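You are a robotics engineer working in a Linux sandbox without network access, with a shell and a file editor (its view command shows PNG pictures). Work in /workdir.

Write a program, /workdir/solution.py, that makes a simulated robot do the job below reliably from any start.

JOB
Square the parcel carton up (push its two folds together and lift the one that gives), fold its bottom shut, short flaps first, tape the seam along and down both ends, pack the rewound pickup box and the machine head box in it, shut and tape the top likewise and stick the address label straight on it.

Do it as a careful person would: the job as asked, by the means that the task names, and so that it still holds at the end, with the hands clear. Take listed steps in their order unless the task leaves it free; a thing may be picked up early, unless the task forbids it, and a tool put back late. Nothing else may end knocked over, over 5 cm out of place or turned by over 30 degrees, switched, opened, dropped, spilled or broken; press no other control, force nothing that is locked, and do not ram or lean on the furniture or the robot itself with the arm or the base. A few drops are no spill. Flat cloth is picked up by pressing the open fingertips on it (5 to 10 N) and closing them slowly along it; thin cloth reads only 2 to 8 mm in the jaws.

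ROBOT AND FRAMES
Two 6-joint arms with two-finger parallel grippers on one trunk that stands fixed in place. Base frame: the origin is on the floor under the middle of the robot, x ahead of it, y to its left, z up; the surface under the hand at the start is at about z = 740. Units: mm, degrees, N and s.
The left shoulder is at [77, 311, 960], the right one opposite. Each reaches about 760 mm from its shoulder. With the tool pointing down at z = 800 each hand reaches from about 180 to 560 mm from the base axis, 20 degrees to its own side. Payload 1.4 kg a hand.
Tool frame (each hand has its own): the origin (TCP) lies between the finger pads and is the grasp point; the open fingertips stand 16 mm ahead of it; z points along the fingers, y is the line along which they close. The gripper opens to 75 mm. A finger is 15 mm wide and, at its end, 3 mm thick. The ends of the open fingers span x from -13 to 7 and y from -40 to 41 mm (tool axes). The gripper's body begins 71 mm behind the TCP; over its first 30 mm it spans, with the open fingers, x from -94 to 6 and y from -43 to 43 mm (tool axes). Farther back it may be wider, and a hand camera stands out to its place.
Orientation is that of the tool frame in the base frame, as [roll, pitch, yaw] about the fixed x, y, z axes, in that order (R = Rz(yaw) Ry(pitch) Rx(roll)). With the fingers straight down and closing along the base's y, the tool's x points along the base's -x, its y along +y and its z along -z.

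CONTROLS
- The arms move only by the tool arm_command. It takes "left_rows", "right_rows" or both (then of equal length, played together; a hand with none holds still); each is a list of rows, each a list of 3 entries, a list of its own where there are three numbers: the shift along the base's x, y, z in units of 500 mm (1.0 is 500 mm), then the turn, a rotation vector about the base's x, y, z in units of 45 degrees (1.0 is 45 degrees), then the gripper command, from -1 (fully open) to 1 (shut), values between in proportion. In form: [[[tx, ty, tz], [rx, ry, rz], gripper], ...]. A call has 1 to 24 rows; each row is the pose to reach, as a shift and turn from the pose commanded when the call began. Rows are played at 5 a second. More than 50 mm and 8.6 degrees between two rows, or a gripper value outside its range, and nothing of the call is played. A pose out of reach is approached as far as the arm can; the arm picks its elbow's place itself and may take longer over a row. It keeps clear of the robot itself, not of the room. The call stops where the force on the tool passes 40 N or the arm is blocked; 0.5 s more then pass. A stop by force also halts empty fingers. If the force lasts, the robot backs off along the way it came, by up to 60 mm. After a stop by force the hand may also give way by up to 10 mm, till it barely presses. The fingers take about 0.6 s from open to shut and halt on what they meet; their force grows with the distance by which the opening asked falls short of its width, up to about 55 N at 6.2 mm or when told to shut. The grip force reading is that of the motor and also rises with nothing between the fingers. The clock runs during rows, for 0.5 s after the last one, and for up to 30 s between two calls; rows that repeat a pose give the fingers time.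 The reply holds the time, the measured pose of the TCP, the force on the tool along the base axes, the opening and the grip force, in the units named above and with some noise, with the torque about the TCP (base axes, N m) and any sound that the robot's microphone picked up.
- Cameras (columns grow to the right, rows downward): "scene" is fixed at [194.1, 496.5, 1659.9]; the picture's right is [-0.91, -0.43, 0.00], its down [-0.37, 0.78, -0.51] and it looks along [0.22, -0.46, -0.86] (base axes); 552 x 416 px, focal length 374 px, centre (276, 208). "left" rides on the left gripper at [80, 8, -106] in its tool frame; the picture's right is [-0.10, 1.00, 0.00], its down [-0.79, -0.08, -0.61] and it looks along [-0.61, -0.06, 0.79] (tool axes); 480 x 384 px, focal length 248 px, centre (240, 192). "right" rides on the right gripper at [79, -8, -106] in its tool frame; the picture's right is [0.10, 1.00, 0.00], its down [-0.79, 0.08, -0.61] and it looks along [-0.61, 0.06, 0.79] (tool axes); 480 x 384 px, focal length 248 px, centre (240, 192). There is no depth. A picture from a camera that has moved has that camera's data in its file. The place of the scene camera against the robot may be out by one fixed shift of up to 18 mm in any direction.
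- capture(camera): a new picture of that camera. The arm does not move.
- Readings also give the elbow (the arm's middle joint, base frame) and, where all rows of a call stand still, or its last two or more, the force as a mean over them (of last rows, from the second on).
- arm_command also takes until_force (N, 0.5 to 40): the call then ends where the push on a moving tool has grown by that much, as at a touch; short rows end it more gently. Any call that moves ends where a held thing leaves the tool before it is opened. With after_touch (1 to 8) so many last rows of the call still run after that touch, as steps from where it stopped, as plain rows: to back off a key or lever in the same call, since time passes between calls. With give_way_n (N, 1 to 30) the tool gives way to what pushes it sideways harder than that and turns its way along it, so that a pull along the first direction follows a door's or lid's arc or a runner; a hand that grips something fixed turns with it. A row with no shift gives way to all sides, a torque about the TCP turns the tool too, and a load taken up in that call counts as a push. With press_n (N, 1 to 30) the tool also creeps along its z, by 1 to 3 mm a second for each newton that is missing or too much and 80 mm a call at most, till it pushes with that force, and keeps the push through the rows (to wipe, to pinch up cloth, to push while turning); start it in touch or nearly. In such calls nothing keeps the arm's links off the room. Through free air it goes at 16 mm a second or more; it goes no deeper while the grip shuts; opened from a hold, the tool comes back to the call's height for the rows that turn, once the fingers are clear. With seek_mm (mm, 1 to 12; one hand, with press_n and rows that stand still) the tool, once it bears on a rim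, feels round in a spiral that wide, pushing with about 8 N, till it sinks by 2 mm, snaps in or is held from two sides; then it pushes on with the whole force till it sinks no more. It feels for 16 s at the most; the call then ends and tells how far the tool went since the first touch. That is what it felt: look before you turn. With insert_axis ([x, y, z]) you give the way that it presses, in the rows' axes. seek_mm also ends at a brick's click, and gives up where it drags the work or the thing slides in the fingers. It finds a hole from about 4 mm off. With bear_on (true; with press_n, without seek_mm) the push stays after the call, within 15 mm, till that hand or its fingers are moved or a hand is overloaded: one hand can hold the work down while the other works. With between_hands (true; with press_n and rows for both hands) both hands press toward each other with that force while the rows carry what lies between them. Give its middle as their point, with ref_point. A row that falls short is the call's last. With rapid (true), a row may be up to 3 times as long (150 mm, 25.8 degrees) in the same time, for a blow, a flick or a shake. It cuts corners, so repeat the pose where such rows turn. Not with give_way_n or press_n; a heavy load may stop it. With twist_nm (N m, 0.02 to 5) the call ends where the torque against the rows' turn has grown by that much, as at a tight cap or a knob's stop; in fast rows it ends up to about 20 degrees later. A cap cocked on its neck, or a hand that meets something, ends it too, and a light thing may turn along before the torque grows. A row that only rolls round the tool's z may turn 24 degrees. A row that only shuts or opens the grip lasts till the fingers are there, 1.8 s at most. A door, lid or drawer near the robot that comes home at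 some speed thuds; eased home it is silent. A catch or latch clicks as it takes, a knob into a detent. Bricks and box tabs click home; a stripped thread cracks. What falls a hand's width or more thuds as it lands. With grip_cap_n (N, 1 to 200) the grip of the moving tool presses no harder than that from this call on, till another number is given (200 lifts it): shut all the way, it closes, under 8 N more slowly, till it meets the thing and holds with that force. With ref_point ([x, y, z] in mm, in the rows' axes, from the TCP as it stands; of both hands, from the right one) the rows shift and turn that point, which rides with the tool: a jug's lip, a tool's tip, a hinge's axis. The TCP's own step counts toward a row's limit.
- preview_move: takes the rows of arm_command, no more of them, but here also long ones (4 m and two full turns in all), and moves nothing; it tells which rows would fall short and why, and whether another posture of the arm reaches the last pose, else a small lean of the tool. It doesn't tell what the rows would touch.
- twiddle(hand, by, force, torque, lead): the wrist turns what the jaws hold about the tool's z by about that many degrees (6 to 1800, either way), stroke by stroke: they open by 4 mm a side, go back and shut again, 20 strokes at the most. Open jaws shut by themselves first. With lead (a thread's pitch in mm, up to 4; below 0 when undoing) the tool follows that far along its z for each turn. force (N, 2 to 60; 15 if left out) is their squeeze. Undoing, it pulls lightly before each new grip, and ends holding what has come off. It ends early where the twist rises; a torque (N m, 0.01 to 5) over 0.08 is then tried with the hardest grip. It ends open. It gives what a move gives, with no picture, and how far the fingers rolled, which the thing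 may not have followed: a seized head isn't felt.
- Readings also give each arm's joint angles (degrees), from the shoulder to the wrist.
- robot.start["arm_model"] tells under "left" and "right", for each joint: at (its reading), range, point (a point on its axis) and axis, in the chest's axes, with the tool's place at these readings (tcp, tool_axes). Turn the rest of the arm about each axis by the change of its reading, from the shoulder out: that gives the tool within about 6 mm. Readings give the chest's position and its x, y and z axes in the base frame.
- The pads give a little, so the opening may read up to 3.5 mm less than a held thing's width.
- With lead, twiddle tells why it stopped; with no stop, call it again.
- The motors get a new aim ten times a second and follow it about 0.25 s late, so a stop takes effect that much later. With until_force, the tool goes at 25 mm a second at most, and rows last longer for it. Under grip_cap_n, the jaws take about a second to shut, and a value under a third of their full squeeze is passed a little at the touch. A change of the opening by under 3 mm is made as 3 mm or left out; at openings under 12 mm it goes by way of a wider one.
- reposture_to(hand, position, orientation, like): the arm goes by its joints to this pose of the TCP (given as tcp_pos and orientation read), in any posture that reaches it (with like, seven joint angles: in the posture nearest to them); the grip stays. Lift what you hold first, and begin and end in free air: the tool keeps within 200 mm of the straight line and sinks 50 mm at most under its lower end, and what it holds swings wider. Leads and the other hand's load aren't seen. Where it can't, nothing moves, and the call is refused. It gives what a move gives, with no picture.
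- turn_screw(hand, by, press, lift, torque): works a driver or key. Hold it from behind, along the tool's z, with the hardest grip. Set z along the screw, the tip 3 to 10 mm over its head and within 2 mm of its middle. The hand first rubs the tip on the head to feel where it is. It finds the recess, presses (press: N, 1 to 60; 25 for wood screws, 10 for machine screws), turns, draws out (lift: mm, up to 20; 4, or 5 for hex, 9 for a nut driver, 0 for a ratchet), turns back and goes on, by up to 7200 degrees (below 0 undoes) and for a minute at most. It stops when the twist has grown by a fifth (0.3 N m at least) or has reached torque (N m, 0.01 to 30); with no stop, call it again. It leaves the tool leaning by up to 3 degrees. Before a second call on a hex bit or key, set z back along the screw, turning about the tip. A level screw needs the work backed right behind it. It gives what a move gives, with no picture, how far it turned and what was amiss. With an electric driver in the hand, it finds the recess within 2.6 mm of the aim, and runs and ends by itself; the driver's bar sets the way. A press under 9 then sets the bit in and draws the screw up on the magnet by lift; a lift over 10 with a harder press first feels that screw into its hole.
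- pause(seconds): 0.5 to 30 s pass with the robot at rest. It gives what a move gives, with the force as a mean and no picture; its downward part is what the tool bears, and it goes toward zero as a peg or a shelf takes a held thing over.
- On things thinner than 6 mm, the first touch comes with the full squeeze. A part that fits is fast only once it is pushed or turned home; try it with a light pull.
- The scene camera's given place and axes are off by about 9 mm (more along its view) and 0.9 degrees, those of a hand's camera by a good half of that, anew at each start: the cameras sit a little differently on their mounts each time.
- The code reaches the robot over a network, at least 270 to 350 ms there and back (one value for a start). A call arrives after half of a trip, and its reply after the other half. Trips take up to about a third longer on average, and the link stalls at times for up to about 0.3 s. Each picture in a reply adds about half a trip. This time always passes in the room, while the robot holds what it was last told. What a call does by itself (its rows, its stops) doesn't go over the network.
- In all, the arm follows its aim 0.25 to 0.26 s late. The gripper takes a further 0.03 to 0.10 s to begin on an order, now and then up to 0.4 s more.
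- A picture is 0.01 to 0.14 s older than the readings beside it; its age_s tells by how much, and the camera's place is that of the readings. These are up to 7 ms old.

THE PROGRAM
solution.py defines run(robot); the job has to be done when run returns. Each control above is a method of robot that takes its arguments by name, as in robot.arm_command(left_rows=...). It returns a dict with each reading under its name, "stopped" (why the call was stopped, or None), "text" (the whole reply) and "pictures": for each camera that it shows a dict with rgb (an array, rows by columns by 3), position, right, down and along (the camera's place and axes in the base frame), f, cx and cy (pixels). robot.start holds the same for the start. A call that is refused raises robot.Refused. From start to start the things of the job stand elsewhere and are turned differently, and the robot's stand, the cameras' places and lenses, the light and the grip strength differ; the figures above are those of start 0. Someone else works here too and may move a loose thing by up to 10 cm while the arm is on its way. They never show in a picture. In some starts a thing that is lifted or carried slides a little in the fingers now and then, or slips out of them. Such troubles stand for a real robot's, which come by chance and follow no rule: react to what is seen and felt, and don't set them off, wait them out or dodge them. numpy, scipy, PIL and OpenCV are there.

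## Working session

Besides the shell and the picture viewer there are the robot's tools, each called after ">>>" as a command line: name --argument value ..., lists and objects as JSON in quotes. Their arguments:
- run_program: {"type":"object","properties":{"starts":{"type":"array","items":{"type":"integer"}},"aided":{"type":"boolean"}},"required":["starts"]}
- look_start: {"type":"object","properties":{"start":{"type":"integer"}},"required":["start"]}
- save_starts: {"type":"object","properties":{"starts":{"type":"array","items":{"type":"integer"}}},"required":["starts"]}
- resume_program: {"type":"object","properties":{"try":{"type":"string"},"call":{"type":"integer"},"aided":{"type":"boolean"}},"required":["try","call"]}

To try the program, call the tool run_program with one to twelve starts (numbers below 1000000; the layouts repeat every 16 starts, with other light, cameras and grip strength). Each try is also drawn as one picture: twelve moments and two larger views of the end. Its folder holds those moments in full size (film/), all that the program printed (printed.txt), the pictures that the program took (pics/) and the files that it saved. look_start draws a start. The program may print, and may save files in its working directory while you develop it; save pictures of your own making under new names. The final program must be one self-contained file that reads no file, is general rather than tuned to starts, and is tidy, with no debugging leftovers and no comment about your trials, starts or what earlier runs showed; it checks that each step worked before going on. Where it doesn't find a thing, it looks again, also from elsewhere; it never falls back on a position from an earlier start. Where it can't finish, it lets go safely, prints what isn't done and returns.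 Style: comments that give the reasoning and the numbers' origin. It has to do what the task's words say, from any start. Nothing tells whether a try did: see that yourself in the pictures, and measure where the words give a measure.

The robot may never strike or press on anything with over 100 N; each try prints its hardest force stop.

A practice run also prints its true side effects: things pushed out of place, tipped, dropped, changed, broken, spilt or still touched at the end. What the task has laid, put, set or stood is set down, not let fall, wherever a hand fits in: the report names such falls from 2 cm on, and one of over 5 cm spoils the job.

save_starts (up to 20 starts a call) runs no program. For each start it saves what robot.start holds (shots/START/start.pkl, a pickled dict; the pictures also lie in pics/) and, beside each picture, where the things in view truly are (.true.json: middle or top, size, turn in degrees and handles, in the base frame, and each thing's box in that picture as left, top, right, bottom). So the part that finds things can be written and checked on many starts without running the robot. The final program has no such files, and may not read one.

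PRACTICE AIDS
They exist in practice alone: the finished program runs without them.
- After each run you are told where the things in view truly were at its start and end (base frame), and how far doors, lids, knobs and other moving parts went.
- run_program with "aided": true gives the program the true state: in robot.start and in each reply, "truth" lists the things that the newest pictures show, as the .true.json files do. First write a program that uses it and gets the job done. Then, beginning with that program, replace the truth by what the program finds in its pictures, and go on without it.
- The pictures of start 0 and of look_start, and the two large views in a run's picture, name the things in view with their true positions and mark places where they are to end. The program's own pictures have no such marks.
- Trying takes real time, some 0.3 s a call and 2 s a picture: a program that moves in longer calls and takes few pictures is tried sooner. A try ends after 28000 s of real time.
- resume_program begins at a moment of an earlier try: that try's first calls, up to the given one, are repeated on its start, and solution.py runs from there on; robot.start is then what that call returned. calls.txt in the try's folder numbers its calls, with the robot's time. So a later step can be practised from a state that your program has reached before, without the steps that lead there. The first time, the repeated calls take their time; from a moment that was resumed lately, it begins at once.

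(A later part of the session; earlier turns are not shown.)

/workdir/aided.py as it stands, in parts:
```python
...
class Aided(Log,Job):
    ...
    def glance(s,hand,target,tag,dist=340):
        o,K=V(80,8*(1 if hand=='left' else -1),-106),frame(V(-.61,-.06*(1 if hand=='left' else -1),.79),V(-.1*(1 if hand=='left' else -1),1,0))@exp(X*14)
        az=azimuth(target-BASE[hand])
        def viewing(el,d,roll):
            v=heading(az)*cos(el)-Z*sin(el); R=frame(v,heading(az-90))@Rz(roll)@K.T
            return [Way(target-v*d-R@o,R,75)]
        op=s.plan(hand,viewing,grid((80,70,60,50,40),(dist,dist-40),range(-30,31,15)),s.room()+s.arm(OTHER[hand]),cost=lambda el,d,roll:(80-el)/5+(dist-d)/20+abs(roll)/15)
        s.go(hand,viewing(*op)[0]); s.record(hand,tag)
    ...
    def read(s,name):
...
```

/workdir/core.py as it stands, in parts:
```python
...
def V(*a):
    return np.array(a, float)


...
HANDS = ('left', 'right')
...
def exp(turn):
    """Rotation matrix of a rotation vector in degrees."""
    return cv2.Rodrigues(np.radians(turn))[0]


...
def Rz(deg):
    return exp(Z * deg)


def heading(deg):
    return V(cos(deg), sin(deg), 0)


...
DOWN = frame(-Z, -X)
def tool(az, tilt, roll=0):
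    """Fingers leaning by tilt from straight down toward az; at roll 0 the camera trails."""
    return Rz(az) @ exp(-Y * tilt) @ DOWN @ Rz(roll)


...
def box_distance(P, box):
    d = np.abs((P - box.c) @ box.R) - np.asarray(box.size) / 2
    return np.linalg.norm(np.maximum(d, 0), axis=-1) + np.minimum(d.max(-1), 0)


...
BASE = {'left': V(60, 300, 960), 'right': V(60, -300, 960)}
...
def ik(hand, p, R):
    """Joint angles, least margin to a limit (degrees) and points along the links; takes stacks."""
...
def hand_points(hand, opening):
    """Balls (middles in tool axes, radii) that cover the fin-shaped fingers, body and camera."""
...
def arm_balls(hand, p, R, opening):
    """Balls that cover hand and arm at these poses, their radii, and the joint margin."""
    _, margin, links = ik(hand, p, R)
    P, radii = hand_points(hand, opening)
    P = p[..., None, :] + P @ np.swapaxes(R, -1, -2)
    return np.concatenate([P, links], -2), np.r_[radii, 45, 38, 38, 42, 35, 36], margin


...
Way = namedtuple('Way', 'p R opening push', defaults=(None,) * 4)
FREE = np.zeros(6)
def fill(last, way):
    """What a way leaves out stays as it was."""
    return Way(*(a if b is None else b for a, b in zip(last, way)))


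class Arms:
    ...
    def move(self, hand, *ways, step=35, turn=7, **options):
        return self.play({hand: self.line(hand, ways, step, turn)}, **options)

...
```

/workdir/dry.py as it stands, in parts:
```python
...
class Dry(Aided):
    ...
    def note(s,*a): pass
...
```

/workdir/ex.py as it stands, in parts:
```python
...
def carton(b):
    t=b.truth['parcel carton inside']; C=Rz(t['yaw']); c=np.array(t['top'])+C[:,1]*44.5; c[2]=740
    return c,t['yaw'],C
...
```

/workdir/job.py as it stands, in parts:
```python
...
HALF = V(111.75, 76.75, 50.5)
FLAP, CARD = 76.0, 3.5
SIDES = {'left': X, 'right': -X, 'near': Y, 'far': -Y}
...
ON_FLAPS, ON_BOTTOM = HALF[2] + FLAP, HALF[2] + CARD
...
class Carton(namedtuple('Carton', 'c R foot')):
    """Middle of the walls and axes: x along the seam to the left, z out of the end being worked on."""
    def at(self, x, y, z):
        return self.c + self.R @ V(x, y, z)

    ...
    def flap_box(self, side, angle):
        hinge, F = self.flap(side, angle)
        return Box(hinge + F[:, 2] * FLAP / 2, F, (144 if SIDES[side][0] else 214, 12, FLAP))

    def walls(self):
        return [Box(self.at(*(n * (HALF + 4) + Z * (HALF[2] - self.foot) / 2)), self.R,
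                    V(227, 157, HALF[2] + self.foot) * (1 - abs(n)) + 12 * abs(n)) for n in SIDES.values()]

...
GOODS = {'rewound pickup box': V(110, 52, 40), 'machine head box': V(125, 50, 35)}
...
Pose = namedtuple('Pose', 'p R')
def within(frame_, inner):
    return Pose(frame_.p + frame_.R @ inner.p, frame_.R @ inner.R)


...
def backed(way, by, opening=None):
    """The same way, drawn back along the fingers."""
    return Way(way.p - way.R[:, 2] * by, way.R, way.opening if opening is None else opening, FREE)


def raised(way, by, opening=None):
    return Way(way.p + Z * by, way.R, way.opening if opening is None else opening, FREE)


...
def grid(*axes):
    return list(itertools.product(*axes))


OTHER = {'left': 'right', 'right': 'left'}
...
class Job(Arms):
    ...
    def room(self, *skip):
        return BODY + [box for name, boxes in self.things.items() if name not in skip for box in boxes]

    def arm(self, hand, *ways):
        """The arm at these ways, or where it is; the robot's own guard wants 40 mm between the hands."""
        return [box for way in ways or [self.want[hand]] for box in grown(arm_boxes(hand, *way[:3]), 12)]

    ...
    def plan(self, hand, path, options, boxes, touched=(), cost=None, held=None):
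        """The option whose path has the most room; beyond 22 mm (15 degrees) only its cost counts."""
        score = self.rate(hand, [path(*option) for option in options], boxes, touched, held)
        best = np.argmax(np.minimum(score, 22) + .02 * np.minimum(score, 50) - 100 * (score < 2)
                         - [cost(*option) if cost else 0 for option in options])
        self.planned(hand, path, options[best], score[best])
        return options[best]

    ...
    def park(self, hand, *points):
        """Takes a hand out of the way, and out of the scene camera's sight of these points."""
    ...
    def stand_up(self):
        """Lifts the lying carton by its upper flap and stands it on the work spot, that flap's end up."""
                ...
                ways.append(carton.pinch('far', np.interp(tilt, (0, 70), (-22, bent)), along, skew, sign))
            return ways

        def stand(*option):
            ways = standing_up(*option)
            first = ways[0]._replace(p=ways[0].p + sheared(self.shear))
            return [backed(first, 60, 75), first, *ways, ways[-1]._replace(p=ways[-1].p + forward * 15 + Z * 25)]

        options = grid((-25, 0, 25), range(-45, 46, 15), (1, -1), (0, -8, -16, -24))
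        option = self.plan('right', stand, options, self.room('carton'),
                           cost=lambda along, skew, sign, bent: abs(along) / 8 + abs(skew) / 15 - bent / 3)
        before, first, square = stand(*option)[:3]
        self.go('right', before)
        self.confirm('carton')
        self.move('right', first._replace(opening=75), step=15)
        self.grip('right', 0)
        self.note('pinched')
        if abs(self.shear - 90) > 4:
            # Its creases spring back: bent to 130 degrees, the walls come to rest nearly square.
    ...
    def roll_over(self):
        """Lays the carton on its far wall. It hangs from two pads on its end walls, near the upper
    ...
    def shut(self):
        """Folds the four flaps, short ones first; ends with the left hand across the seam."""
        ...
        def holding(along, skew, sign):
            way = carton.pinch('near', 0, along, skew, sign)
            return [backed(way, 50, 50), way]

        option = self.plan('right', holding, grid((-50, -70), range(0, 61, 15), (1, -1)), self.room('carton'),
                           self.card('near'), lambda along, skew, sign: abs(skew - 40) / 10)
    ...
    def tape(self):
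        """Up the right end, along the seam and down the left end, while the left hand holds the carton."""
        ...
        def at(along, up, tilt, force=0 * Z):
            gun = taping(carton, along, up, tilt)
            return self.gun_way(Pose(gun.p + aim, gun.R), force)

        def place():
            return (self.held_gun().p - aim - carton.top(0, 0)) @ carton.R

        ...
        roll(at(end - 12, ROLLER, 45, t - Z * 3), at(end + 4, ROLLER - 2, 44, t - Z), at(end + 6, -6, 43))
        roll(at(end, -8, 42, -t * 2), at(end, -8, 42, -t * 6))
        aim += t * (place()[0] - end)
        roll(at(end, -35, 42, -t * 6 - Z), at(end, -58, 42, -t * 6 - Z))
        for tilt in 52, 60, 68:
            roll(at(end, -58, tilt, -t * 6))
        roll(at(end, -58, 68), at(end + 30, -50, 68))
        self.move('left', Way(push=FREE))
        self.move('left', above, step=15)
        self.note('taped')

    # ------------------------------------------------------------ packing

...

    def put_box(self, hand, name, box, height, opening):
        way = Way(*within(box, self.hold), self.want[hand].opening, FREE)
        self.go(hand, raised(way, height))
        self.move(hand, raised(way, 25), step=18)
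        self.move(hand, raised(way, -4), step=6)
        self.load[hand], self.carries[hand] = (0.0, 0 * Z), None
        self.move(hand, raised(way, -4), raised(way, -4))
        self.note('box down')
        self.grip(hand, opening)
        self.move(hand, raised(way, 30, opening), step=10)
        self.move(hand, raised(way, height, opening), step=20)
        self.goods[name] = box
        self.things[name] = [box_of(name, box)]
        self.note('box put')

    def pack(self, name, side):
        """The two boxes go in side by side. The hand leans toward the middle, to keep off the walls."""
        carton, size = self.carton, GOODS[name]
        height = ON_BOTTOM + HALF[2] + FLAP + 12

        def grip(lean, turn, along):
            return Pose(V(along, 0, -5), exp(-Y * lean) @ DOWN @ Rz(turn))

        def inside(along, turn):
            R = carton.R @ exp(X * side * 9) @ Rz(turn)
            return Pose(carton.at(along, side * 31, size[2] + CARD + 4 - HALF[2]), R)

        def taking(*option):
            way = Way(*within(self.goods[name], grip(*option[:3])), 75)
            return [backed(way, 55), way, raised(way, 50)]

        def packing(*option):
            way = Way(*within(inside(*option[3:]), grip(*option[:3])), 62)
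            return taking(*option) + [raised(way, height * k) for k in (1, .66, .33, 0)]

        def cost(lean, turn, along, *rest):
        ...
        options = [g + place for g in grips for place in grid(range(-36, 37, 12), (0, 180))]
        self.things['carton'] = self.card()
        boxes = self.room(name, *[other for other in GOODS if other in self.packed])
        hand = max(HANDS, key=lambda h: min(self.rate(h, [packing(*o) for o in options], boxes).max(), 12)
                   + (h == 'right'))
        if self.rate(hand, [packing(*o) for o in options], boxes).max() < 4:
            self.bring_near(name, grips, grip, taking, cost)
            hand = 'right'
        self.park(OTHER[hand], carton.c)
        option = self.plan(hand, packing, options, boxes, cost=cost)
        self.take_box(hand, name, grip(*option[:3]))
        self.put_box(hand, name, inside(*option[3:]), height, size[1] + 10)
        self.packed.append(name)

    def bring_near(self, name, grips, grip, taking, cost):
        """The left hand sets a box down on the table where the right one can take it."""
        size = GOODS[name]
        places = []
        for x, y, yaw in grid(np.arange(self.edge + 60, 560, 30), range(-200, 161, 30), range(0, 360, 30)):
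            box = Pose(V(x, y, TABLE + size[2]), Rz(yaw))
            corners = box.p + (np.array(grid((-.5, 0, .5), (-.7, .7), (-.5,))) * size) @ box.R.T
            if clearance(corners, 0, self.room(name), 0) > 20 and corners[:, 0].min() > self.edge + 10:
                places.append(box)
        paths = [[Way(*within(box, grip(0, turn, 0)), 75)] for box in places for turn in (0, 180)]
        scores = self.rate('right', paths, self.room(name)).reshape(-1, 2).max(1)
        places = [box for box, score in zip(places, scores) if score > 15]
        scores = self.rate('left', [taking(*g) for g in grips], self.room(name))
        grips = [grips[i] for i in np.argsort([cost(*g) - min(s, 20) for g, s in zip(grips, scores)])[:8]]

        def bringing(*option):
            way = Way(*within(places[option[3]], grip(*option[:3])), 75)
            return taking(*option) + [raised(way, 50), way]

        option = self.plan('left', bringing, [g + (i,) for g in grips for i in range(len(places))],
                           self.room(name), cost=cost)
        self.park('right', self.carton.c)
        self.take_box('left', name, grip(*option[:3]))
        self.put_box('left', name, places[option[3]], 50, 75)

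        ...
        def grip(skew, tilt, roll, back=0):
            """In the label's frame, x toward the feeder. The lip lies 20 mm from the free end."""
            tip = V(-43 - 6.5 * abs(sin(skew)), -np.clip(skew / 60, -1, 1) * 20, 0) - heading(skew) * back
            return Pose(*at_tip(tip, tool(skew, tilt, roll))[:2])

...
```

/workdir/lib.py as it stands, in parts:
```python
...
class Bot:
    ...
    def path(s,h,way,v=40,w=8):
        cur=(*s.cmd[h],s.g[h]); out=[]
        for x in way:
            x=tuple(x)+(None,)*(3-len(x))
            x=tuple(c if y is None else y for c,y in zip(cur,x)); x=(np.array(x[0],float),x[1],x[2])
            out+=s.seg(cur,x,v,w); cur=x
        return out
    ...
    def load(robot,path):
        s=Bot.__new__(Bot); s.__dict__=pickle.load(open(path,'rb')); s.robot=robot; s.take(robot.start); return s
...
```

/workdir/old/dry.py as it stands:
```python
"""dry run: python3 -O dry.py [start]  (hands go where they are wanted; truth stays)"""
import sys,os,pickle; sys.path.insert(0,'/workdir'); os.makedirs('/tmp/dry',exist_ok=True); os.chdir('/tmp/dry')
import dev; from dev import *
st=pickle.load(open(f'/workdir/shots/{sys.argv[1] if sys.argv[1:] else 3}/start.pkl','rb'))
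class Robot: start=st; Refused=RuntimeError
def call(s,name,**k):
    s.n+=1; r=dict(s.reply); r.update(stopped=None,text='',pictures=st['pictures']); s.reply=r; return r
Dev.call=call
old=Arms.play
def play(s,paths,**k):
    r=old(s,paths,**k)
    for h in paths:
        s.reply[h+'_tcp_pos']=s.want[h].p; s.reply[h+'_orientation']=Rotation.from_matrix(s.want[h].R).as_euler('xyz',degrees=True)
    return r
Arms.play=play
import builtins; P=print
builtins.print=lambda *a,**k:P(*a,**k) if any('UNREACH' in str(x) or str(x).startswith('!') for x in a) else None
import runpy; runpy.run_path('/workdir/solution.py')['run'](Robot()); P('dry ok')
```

```bash
cd /workdir; wc -l job.py; for r in 026 027; do cat runs/${r}_start3/solution.py | tail -n +3;  cat runs/${r}_start3/printed.txt | cut -c1-200 | head -30; done
```

```text
838 job.py
def run(robot):
    b=Dev.restore(robot,'/workdir/runs/025_start3/state_pinch.pkl')
    w=b.want['right']; a=heading(-100); th0=74
    def arc(t,N=3,dz=0): return Way(w.p+a*150*(cos(t)-cos(th0))+Z*(150*(sin(t)-sin(th0))+dz-5),w.R,0,wrench(-Z*N))
    for lo,hi in((74,90),(90,105),(105,118)):
        b.move('right',*[arc(t) for t in np.linspace(lo,hi,5)],step=8); b.cap('scene'); b.ang()
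    b.move('right',*[arc(t,0) for t in np.linspace(118,92,6)],step=8); b.cap('scene'); b.ang()
    b.save('over')
    c,yaw,C=carton(b); p0,R0=b.want['right'][:2]
    P=tip_path(c,yaw,V(345,-150,0),-90,30,-15,-1); d=p0-P[0][0]; print(d); d[2]=0
    P=[(p+d*(1-i/18)+Z*min(12*i,25),R) for i,(p,R) in enumerate(P)]
    for k in(1,7,13):
        b.move('right',*[Way(*x) for x in P[k:k+6]],step=15); b.cap('scene'); b.ang()
    b.shift('right',-Z*27,step=8); b.cap('scene'); b.ang()
    b.save('stood')
    b.grip('right',50); b.shift('right',Z*55); b.cap('scene'); b.ang(); b.save('free')
#56 t16 r [ 333. -300.  754.] e [  55.7 -241.8 -162.7] [ 66.4  73.3 -75.4] F [  -7.7    8.9 -105.6] op 0.0 m 34.0
    bB=0 bT=0 bW=178 fB=0 fT=0 lB=0 lT=0 lW=2 rB=0 rT=-0 rW=72 [375.0, -40.0, 742.0] -99.0 0
#58 t20 r [ 334. -296.  755.] e [  49.8 -276.  -157.4] [ 59.6  67.7 -81.6] F [ -1.7 -10.6 -78.9] op 0.0 m 37.0
    bB=0 bT=0 bW=178 fB=0 fT=0 lB=0 lT=0 lW=2 rB=0 rT=-0 rW=72 [376.0, -39.0, 742.0] -99.0 0
  #60 NOTE stopped in row 4 (right hand): the force on the tool passed its limit at 42 N (the readings are from after the stop); the commanded pose is now the measured one ['stops so far: 1, the harde
#61 t24 r [ 335. -301.  760.] e [0. 0. 0.] [0. 0. 0.] F [ 0.3  0.9 -1.9] op 0.0 m 54.0
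    bB=0 bT=0 bW=178 fB=0 fT=0 lB=0 lT=0 lW=2 rB=0 rT=-0 rW=72 [376.0, -36.0, 742.0] -99.0 0
  #63 NOTE None ['stops so far: 1, the hardest at 42 N']
  #64 NOTE None ['stops so far: 1, the hardest at 42 N']
  #65 NOTE None ['stops so far: 1, the hardest at 42 N']
#65 t38 r [276. -49. 912.] e [-2.1  4.4 -5. ] [ 0.2  0.6 -0.7] F [1.1 0.4 0.7] op 0.0 m 35.0
    bB=0 bT=0 bW=178 fB=0 fT=0 lB=-0 lT=0 lW=2 rB=0 rT=-0 rW=72 [345.0, -25.0, 746.0] -117.0 2
== saved over call 66
[ 22.9 -71.2   0.7]
  #67 NOTE None ['stops so far: 1, the hardest at 42 N']
#67 t42 r [ 316.  -98. 1020.] e [-2.5  4.2 -5. ] [-0.1  0.2 -0.6] F [-0.4 -0.   0.9] op 0.0 m 41.0
    bB=0 bT=0 bW=178 fB=0 fT=0 lB=-0 lT=0 lW=2 rB=0 rT=-0 rW=72 [345.0, -25.0, 745.0] -117.0 2
  #69 NOTE None ['stops so far: 1, the hardest at 42 N']
#69 t44 r [ 368. -143. 1042.] e [-3.4  4.2 -3.3] [ 0.   0.3 -1. ] F [-0.2 -0.2  0.7] op 0.0 m 25.0
    bB=0 bT=0 bW=178 fB=0 fT=0 lB=-0 lT=0 lW=2 rB=0 rT=-0 rW=72 [345.0, -25.0, 745.0] -117.0 2
  #71 NOTE None ['stops so far: 1, the hardest at 42 N']
#71 t47 r [ 415. -146.  996.] e [-3.4  4.  -2.4] [-0.5  0.4 -0.5] F [ 0.  -0.2  1. ] op 0.0 m 7.0
    bB=0 bT=0 bW=178 fB=0 fT=0 lB=-0 lT=0 lW=2 rB=0 rT=-0 rW=72 [344.0, -25.0, 745.0] -116.0 2
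  #73 NOTE None ['stops so far: 1, the hardest at 42 N']
#73 t49 r [ 416. -147.  968.] e [-2.6  3.4 -3.3] [-0.7  0.8 -0.6] F [ 0.2 -0.   1.3] op 0.0 m 14.0
    bB=0 bT=0 bW=178 fB=0 fT=0 lB=-0 lT=0 lW=2 rB=0 rT=-0 rW=72 [344.0, -25.0, 745.0] -116.0 2
== saved stood call 74
  #75 NOTE None ['stops so far: 1, the hardest at 42 N']
#75 t51 r [ 416. -147.  966.] e [-2.8  2.9 -5.5] [-0.6  0.6 -0.6] F [-0.2 -0.2  2.3] op 49.6 m 14.0
  UNREACHABLE right 1 2 [ 23.  27.  59.  88.  14. -67.] -0.0
def run(robot):
    b=Dev.restore(robot,'/workdir/runs/025_start3/state_pinch.pkl')
    w=b.want['right']; a=heading(-100); th0=74
    def arc(t,N=3,dz=0): return Way(w.p+a*150*(cos(t)-cos(th0))+Z*(150*(sin(t)-sin(th0))+dz-5),w.R,0,wrench(-Z*N))
    for lo,hi in((74,90),(90,105),(105,118)):
        b.move('right',*[arc(t) for t in np.linspace(lo,hi,5)],step=8); b.cap('scene'); b.ang()
    b.move('right',*[arc(t,0) for t in np.linspace(118,92,6)],step=8); b.cap('scene'); b.ang()
    b.save('over')
    c,yaw,C=carton(b); p0,R0=b.want['right'][:2]
    P=tip_path(c,yaw,V(345,-150,0),-90,30,-15,-1); d=p0-P[0][0]; print(d); d[2]=0
    P=[(p+d*(1-i/18)+Z*min(12*i,25),R) for i,(p,R) in enumerate(P)]
    for k in(1,7,13):
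        b.move('right',*[Way(*x) for x in P[k:k+6]],step=15); b.cap('scene'); b.ang()
    b.shift('right',-Z*27,step=8); b.cap('scene'); b.ang()
    b.save('stood')
    b.grip('right',50); b.shift('right',Z*55); b.cap('scene'); b.ang(); b.save('free')
#56 t101 r [281. -67. 925.] e [ 3.6 -8.   7.7] [-0.9 -3.3 -2. ] F [-1.3  1.1 -5.8] op 2.8 m 34.0
    bB=-23 bT=0 bW=99 fB=1 fT=2 lB=-0 lT=0 lW=81 rB=0 rT=-0 rW=81 [383.0, -85.0, 743.0] -104.0 2
#58 t104 r [289. -26. 924.] e [ 4.6 -5.9 11.5] [-0.8 -3.7 -1.8] F [-0.9  1.  -6.5] op 2.8 m 37.0
    bB=-24 bT=0 bW=83 fB=1 fT=1 lB=-0 lT=0 lW=97 rB=0 rT=-0 rW=97 [383.0, -85.0, 743.0] -103.0 1
#60 t107 r [295.   7. 913.] e [ 5.4 -3.5 13.1] [-0.6 -3.8 -1.5] F [-1.3  0.6 -6.6] op 2.8 m 36.0
    bB=-24 bT=0 bW=68 fB=1 fT=1 lB=-0 lT=0 lW=112 rB=0 rT=-0 rW=112 [384.0, -86.0, 742.0] -103.0 0
#62 t111 r [284. -56. 926.] e [ 5.4 -2.1  9.4] [-0.4 -3.  -1.4] F [-2.9  0.4 -2.3] op 2.8 m 35.0
    bB=-25 bT=0 bW=93 fB=1 fT=1 lB=-0 lT=0 lW=87 rB=0 rT=-0 rW=87 [383.0, -86.0, 743.0] -103.0 1
== saved over call 63
[ 6.3 33.   0.7]
#64 t115 r [ 322.  -91. 1020.] e [-0.7 -0.2 -5.3] [ 0.2  0.1 -0. ] F [-2.1 -0.6  2. ] op 2.6 m 48.0
    bB=-13 bT=0 bW=98 fB=1 fT=2 lB=-0 lT=0 lW=82 rB=0 rT=-0 rW=82 [311.0, -83.0, 817.0] -98.0 37
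#66 t117 r [ 369. -128. 1040.] e [-2.6 -0.4 -5.3] [-0.   0.4 -0.1] F [-0.8 -0.4  1.7] op 2.4 m 25.0
    bB=-12 bT=0 bW=98 fB=1 fT=2 lB=-0 lT=0 lW=82 rB=0 rT=-0 rW=82 [290.0, -122.0, 852.0] -93.0 57
#68 t120 r [ 435. -144. 1012.] e [16.9  6.4 14.2] [ 2.4 -5.7 -0.3] F [-1.9 -0.7 -4.3] op 2.6 m 7.0
    bB=-6 bT=0 bW=98 fB=1 fT=2 lB=-0 lT=0 lW=82 rB=0 rT=-0 rW=82 [311.0, -133.0, 859.0] -91.0 76
#70 t122 r [ 437. -144.  983.] e [18.6  6.4 12.4] [ 2.5 -5.7 -0.1] F [-2.2 -0.9 -3.3] op 2.6 m 14.0
    bB=8 bT=0 bW=100 fB=1 fT=2 lB=-0 lT=0 lW=80 rB=0 rT=-0 rW=80 [295.0, -129.0, 866.0] -91.0 90
== saved stood call 71
#72 t125 r [ 422. -149.  978.] e [3.7 0.7 7.4] [ 1.1 -2.1  0.1] F [-0.5 -0.2 -2.7] op 50.4 m 14.0
  UNREACHABLE right 1 2 [ 23.  27.  59.  88.  14. -67.] -0.0
#73 t126 r [ 424. -147. 1024.] e [ 5.4  2.7 -1.9] [ 0.7 -1.4  0. ] F [-0.6 -0.4  0.9] op 50.4 m 1.0
    bB=2 bT=0 bW=101 fB=1 fT=2 lB=-0 lT=0 lW=79 rB=0 rT=-0 rW=79 [295.0, -130.0, 866.0] -91.0 90
== saved free call 74
```

```bash
cd /workdir; python3 - <<'E'
s=open('job.py').read()
s=s.replace("(1, -1), (0, -8, -16, -24))","(1, -1), (0, 6, 12, 18))").replace("abs(skew) / 15 - bent / 3)","abs(skew) / 15 + bent / 3)")
s=s.replace("return [backed(way, 50, 50), way]\n\n        option = self.plan('right', holding, grid((-50, -70), range(0, 61, 15), (1, -1))","return [backed(way, 44, 50), way]\n\n        option = self.plan('right', holding, grid((-50, -70), range(-15, 61, 15), (1, -1))")
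s=s.replace("""        self.move('left', above, step=15)
        self.note('taped')""","""        self.move('left', above, step=15)
        self.park('left', carton.c)
        self.move('right', at(end + 30, 60, 68), at(0, 80, 75), step=25)
        self.note('taped')""")
open('job.py','w').write(s)
s=open('aided.py').read()
s=s.replace("range(-30,31,15)),s.room()+s.arm(OTHER[hand]),cost=lambda el,d,roll:(80-el)/5+(dist-d)/20+abs(roll)/15)","range(0,360,15)),s.room()+s.arm(OTHER[hand]),cost=lambda el,d,roll:(80-el)/5+(dist-d)/20)")
open('aided.py','w').write(s)
E
time python3 dry.py 3; cat /tmp/dry/start3/log.txt
```

```text
failed in pack1
== survey call 0 t0 real 0
== spot call 6 t28 real 0
== square call 6 t28 real 0
   plan left pushing (35, 0, -90) 14
   plan right pushing (35, -16, 90) 12
== find1 call 17 t62 real 1
== stand1 call 19 t70 real 1
   plan right stand (0, 0, -1, 6) 3
== turn gun call 40 t117 real 2
   plan right turning (0, -40, 40) 34
== find2 call 50 t141 real 3
== shut1 call 52 t147 real 3
   plan right holding (-70, -15, 1) 18
   plan left folding (0, 50, -90, 0) 11
   plan left corner (-75, 1) 32
   plan right folding (-60, 30, -30, 0) 22
   plan right flattening (20, 0) 5
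   plan right folding (0, 50, 0, 0) 39
   plan left folding (30, 40, 30, 0) 29
== tape1 call 91 t266 real 13
   plan left pressing (50, 62, -90, 50, -30) 31
== gun1 call 125 t348 real 16
== find3 call 131 t363 real 17
== roll call 134 t371 real 17
   plan left rolling (-10, -90) 27
   plan right rolling (-50, -90) -23
  UNREACHABLE right 26 27 [-20 48 89 89 51 68] -1.0
  UNREACHABLE right 0 7 [-20 47 92 88 51 69] 0.0
  UNREACHABLE right 11 12 [-14 37 89 95 55 75] -7.0
  UNREACHABLE right 0 9 [-15 34 94 90 57 78] -2.0
  UNREACHABLE right 18 20 [-8 27 124 15 64 138] -20.0
  UNREACHABLE right 0 8 [-8 28 124 14 64 138] -20.0
== find4 call 143 t403 real 17
  UNREACHABLE right 0 25 [-12 25 112 39 62 121] -3.0
== stand2 call 146 t415 real 17
   plan right stand (0, -30, -1, 0) 24
== find5 call 165 t452 real 18
== open call 168 t463 real 18
== pack1 call 168 t463 real 18
   plan left bringing (0, 0, 0, 3) 15
   plan right packing (0, 180, 0, 12, 180) -3
 main
    try: step(); break
         ~~~~^^
  File "/workdir/job.py", line 838, in <lambda>
    ('pack1', lambda: self.pack(heads, -1)), ('pack2', lambda: self.pack(pickup, 1)),
                      ~~~~~~~~~^^^^^^^^^^^
  File "/workdir/job.py", line 717, in pack
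    self.take_box(hand, name, grip(*option[:3]))
    ~~~~~~~~~~~~~^^^^^^^^^^^^^^^^^^^^^^^^^^^^^^^
  File "/workdir/job.py", line 656, in take_box
    self.go(hand, backed(Way(*within(self.goods[name], grip), 75), 55))
    ~~~~~~~^^^^^^^^^^^^^^^^^^^^^^^^^^^^^^^^^^^^^^^^^^^^^^^^^^^^^^^^^^^^
  File "/workdir/job.py", line 186, in go
    raise Trouble(f'the {hand} hand finds no free way')
job.Trouble: the right hand finds no free way

real	0m36.725s
user	0m33.406s
sys	0m0.444s
```

```bash
cd /workdir; python3 - <<'E'
s=open('job.py').read()
s=s.replace("""    def put_box(self, hand, name, box, height, opening):
        way = Way(*within(box, self.hold), self.want[hand].opening, FREE)
        self.go(hand, raised(way, height))
        self.move(hand, raised(way, 25), step=18)
""","""    def put_box(self, hand, name, course, opening):
        ways = [Way(*within(box, self.hold), self.want[hand].opening, FREE) for box in course]
        way, box = ways[-1], course[-1]
        self.go(hand, ways[0])
        self.move(hand, *ways[:-1], raised(way, 20), step=18)
""")
s=s.replace("""        self.move(hand, raised(way, height, opening), step=20)
""","""        self.move(hand, *[w._replace(opening=opening) for w in ways[-2::-1]], step=20)
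""")
s=s.replace("""        height = ON_BOTTOM + HALF[2] + FLAP + 12
""","")
s=s.replace("""        def inside(along, turn):
            R = carton.R @ exp(X * side * 9) @ Rz(turn)
            return Pose(carton.at(along, side * 31, size[2] + CARD + 4 - HALF[2]), R)
""","""        def inside(along, turn):
            return [Pose(carton.at(along, off, size[2] + CARD + 4 - HALF[2] + up), carton.R @ exp(X * lean) @ Rz(turn))
                    for off, up, lean in [(side * 10, 184, -8), (side * 14, 125, -3), (side * 28, 62, side * 6),
                                          (side * 31, 0, side * 9)]]
""")
s=s.replace("""            way = Way(*within(inside(*option[3:]), grip(*option[:3])), 62)
            return taking(*option) + [raised(way, height * k) for k in (1, .66, .33, 0)]
""","""            return taking(*option) + [Way(*within(box, grip(*option[:3])), 62) for box in inside(*option[3:])]
""")
s=s.replace("self.park(OTHER[hand], carton.c)\n        option = self.plan(hand, packing","self.park(OTHER[hand], carton.c, self.goods[name].p)\n        option = self.plan(hand, packing")
s=s.replace("self.put_box(hand, name, inside(*option[3:]), height, size[1] + 10)","self.put_box(hand, name, inside(*option[3:]), size[1] + 10)")
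s=s.replace("self.put_box('left', name, places[option[3]], 50, 75)","place = places[option[3]]\n        self.put_box('left', name, [Pose(place.p + Z * 50, place.R), place], 75)")
open('job.py','w').write(s)
E
cat > scan.py <<'E'
import sys; sys.argv,args=sys.argv[:1],sys.argv[1:]
from dry import *
import job
os.makedirs('/tmp/dry/start3',exist_ok=True); os.chdir('/tmp/dry/start3')
class Robot: start=pickle.load(open(f'/workdir/shots/3/start.pkl','rb'))
class S(Dry):
    def say(s,*a): pass
    def go(s,h,way,*k): s.want[h]=fill(s.want[h],way); s.play({h:[s.want[h]]})
    def park(s,h,*a): sd=1 if h=='left' else -1; s.go(h,Way(BASE[h]+heading(sd*60)*215,tool(sd*60,0),75))
    def play(s,paths,**k):
        for h,rows in paths.items():
            rows=list(itertools.accumulate(rows,fill,initial=s.want[h]))[1:]
            s.m=min(s.m,ik(h,np.array([w.p for w in rows]),np.array([w.R for w in rows]))[1].min()); s.want[h]=rows[-1]; s.sent[h]=rows[-1][:2]
            s.reply[h+'_tcp_pos']=s.want[h].p; s.reply[h+'_orientation']=Rotation.from_matrix(s.want[h].R).as_euler('xyz',degrees=True)
    def planned(s,hand,path,option,score): s.out+=f' {hand[0]}{path.__name__[:5]}:{score:.0f}'
    def take_gun(s,g): s.hold=g
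for az in map(int,args):
  for x in 375,425,480:
    for y in -120,-170,-220:
        job.SEAM=az; b=S(Robot()); b.out=''; b.m=99; b.spot=V(x,y,740); b.shear=90; b.reply=dict(b.reply)
        for h in HANDS: b.park(h)
        C=lambda foot:Carton(V(x,y,740+foot),Rz(az),foot)
        b.carton=C(ON_FLAPS); b.shut(); b.m=99; b.tape(); b.out+=f' tape:{b.m:.0f}'
        b.roll_over(); b.stand_up()
        b.flaps=dict.fromkeys(SIDES,0)
        for (n,sd) in zip(GOODS,(1,-1)):
            b.goods[n]=Pose(V(380,-450,780),Rz(-40)); b.things[n]=[]; b.pack(n,sd)
        b.carton=C(ON_BOTTOM); b.out+=' ||'; b.shut(); b.m=99; b.tape(); b.out+=f' tape:{b.m:.0f}'
        print(az,x,y,b.out,flush=True)
E
(python3 scan.py 105 > /tmp/s1.txt 2>&1 &  python3 scan.py 120 > /tmp/s2.txt 2>&1; wait; python3 scan.py 135 > /tmp/s3.txt 2>&1 & python3 scan.py 90 > /tmp/s0.txt 2>&1; wait); cat /tmp/s0.txt /tmp/s1.txt /tmp/s2.txt /tmp/s3.txt | sed 's/oldi//g; s/lrolli/lro/; s/rrolli/rro/;s/rpacki/pk/g'
```

```text
Traceback (most recent call last):
  File "/workdir/scan.py", line 27, in <module>
    b.goods[n]=Pose(V(380,-450,780),Rz(-40)); b.things[n]=[]; b.pack(n,sd)
                                                              ~~~~~~^^^^^^
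  File "/workdir/job.py", line 713, in pack
    self.bring_near(name, grips, grip, taking, cost)
    ~~~~~~~~~~~~~~~^^^^^^^^^^^^^^^^^^^^^^^^^^^^^^^^^
  File "/workdir/job.py", line 725, in bring_near
    for x, y, yaw in grid(np.arange(self.edge + 60, 560, 30), range(-200, 161, 30), range(0, 360, 30)):
                                    ^^^^^^^^^
AttributeError: 'S' object has no attribute 'edge'
Traceback (most recent call last):
  File "/workdir/scan.py", line 27, in <module>
    b.goods[n]=Pose(V(380,-450,780),Rz(-40)); b.things[n]=[]; b.pack(n,sd)
                                                              ~~~~~~^^^^^^
  File "/workdir/job.py", line 713, in pack
    self.bring_near(name, grips, grip, taking, cost)
    ~~~~~~~~~~~~~~~^^^^^^^^^^^^^^^^^^^^^^^^^^^^^^^^^
  File "/workdir/job.py", line 725, in bring_near
    for x, y, yaw in grid(np.arange(self.edge + 60, 560, 30), range(-200, 161, 30), range(0, 360, 30)):
                                    ^^^^^^^^^
AttributeError: 'S' object has no attribute 'edge'
Traceback (most recent call last):
  File "/workdir/scan.py", line 27, in <module>
    b.goods[n]=Pose(V(380,-450,780),Rz(-40)); b.things[n]=[]; b.pack(n,sd)
                                                              ~~~~~~^^^^^^
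  File "/workdir/job.py", line 713, in pack
    self.bring_near(name, grips, grip, taking, cost)
    ~~~~~~~~~~~~~~~^^^^^^^^^^^^^^^^^^^^^^^^^^^^^^^^^
  File "/workdir/job.py", line 725, in bring_near
    for x, y, yaw in grid(np.arange(self.edge + 60, 560, 30), range(-200, 161, 30), range(0, 360, 30)):
                                    ^^^^^^^^^
AttributeError: 'S' object has no attribute 'edge'
Traceback (most recent call last):
  File "/workdir/scan.py", line 27, in <module>
    b.goods[n]=Pose(V(380,-450,780),Rz(-40)); b.things[n]=[]; b.pack(n,sd)
                                                              ~~~~~~^^^^^^
  File "/workdir/job.py", line 713, in pack
    self.bring_near(name, grips, grip, taking, cost)
    ~~~~~~~~~~~~~~~^^^^^^^^^^^^^^^^^^^^^^^^^^^^^^^^^
  File "/workdir/job.py", line 725, in bring_near
    for x, y, yaw in grid(np.arange(self.edge + 60, 560, 30), range(-200, 161, 30), range(0, 360, 30)):
                                    ^^^^^^^^^
AttributeError: 'S' object has no attribute 'edge'
```

```bash
cd /workdir; cat > t.py <<'E'
from job import *
np.set_printoptions(precision=0,suppress=True,linewidth=200)
for az in 105,135:
  carton=Carton(V(400,-170,740+ON_BOTTOM),Rz(az),ON_BOTTOM); size=V(110,52,40)
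  B=carton.walls()+[carton.flap_box(s,0) for s in SIDES]
  for side in 1,-1:
    for turn in 0,180:
      for along in -12,0,12:
        grip=Pose(V(0,0,-5),DOWN); out=[]
        for off,up,lean in [(side * 10, 184, -8), (side * 14, 125, -3), (side * 28, 62, side * 6),(side * 31, 0, side * 9)]:
            w=within(Pose(carton.at(along, off, size[2] + CARD + 4 - HALF[2] + up), carton.R @ exp(X * lean) @ Rz(turn)),grip)
            P,r,m=arm_balls('right',w.p,w.R,62); d=np.min([box_distance(P,b)-r for b in B],0); out.append(f'm{m:.0f} d{d.min():.0f} {hand_points("right",62)[0][min(d.argmin(),len(d)-7)]}')
        print(az,side,turn,along,out)
E
python3 t.py
```

```text
105 1 0 -12 ['m22 d42 [-7. 34. 15.]', 'm29 d19 [-32.  38. -18.]', 'm32 d-3 [-14.  52. -60.]', 'm39 d-6 [  82.   -8. -108.]']
105 1 0 0 ['m22 d42 [-7. 34. 15.]', 'm29 d19 [-32.  38. -18.]', 'm31 d-3 [-14.  52. -60.]', 'm40 d-4 [  82.   -8. -108.]']
105 1 0 12 ['m21 d42 [-7. 34. 15.]', 'm28 d19 [-32.  38. -18.]', 'm31 d-3 [-14.  52. -60.]', 'm39 d-4 [  82.   -8. -108.]']
105 1 180 -12 ['m22 d42 [ -7. -34.  15.]', 'm29 d19 [-32. -38. -18.]', 'm31 d-3 [-14. -52. -60.]', 'm31 d-5 [  82.   -8. -108.]']
105 1 180 0 ['m22 d42 [ -7. -34.  15.]', 'm29 d19 [-32. -38. -18.]', 'm29 d-3 [-92. -52. -60.]', 'm29 d-5 [  82.   -8. -108.]']
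105 1 180 12 ['m22 d42 [ -7. -34.  15.]', 'm27 d19 [-32. -38. -18.]', 'm27 d-3 [-92. -52. -60.]', 'm27 d-6 [  82.   -8. -108.]']
105 -1 0 -12 ['m21 d46 [ -7. -34.  15.]', 'm27 d22 [-17. -35.   0.]', 'm39 d-3 [-14. -52. -60.]', 'm39 d-6 [  82.   -8. -108.]']
105 -1 0 0 ['m21 d46 [ -7. -34.  15.]', 'm26 d22 [  7. -35.   0.]', 'm40 d-3 [-14. -52. -60.]', 'm40 d-3 [-40. -52. -60.]']
105 -1 0 12 ['m20 d46 [ -7. -34.  15.]', 'm26 d22 [  7. -35.   0.]', 'm42 d-3 [-14. -52. -60.]', 'm42 d-3 [-40. -52. -60.]']
105 -1 180 -12 ['m21 d46 [-7. 34. 15.]', 'm27 d22 [ 7. 35.  0.]', 'm31 d-3 [-14.  52. -60.]', 'm31 d-3 [ 12.  52. -60.]']
105 -1 180 0 ['m21 d46 [-7. 34. 15.]', 'm27 d22 [ 7. 35.  0.]', 'm29 d-3 [-14.  52. -60.]', 'm29 d-3 [ 12.  52. -60.]']
105 -1 180 12 ['m21 d46 [ 6. 34. 15.]', 'm27 d22 [ 7. 35.  0.]', 'm27 d-3 [-14.  52. -60.]', 'm27 d-6 [  82.   -8. -108.]']
135 1 0 -12 ['m7 d42 [ 6. 34. 15.]', 'm7 d19 [-32.  38. -18.]', 'm8 d-3 [-66.  52. -60.]', 'm9 d-6 [  82.   -8. -108.]']
135 1 0 0 ['m9 d42 [ 6. 34. 15.]', 'm9 d19 [-32.  38. -18.]', 'm10 d-3 [-66.  52. -60.]', 'm10 d-3 [  82.   -8. -108.]']
135 1 0 12 ['m11 d42 [ 6. 34. 15.]', 'm11 d19 [-32.  38. -18.]', 'm12 d-3 [-66.  52. -60.]', 'm12 d-4 [  82.   -8. -108.]']
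135 1 180 -12 ['m19 d42 [  6. -34.  15.]', 'm26 d19 [  8. -38. -18.]', 'm30 d-3 [-40. -52. -60.]', 'm38 d-3 [-14. -52. -60.]']
135 1 180 0 ['m20 d42 [ -7. -34.  15.]', 'm27 d19 [  8. -38. -18.]', 'm31 d-3 [-40. -52. -60.]', 'm39 d-3 [-92. -52. -60.]']
135 1 180 12 ['m20 d42 [ -7. -34.  15.]', 'm27 d19 [-12. -38. -18.]', 'm31 d-3 [-14. -52. -60.]', 'm40 d-6 [  82.   -8. -108.]']
135 -1 0 -12 ['m8 d46 [  6. -34.  15.]', 'm9 d22 [  7. -35.   0.]', 'm9 d-3 [-40. -52. -60.]', 'm9 d-6 [  82.   -8. -108.]']
135 -1 0 0 ['m10 d46 [  6. -34.  15.]', 'm11 d22 [  7. -35.   0.]', 'm11 d-3 [-40. -52. -60.]', 'm11 d-3 [-14. -52. -60.]']
135 -1 0 12 ['m12 d46 [  6. -34.  15.]', 'm13 d22 [  7. -35.   0.]', 'm13 d-3 [-40. -52. -60.]', 'm13 d-3 [-14. -52. -60.]']
135 -1 180 -12 ['m18 d46 [-7. 34. 15.]', 'm24 d22 [ 7. 35.  0.]', 'm39 d-3 [-66.  52. -60.]', 'm55 d-3 [-66.  52. -60.]']
135 -1 180 0 ['m18 d46 [-7. 34. 15.]', 'm25 d22 [ 7. 35.  0.]', 'm40 d-3 [ 12.  52. -60.]', 'm56 d-3 [-14.  52. -60.]']
135 -1 180 12 ['m19 d46 [-7. 34. 15.]', 'm25 d22 [ 7. 35.  0.]', 'm41 d-3 [-40.  52. -60.]', 'm56 d-6 [  82.   -8. -108.]']
```

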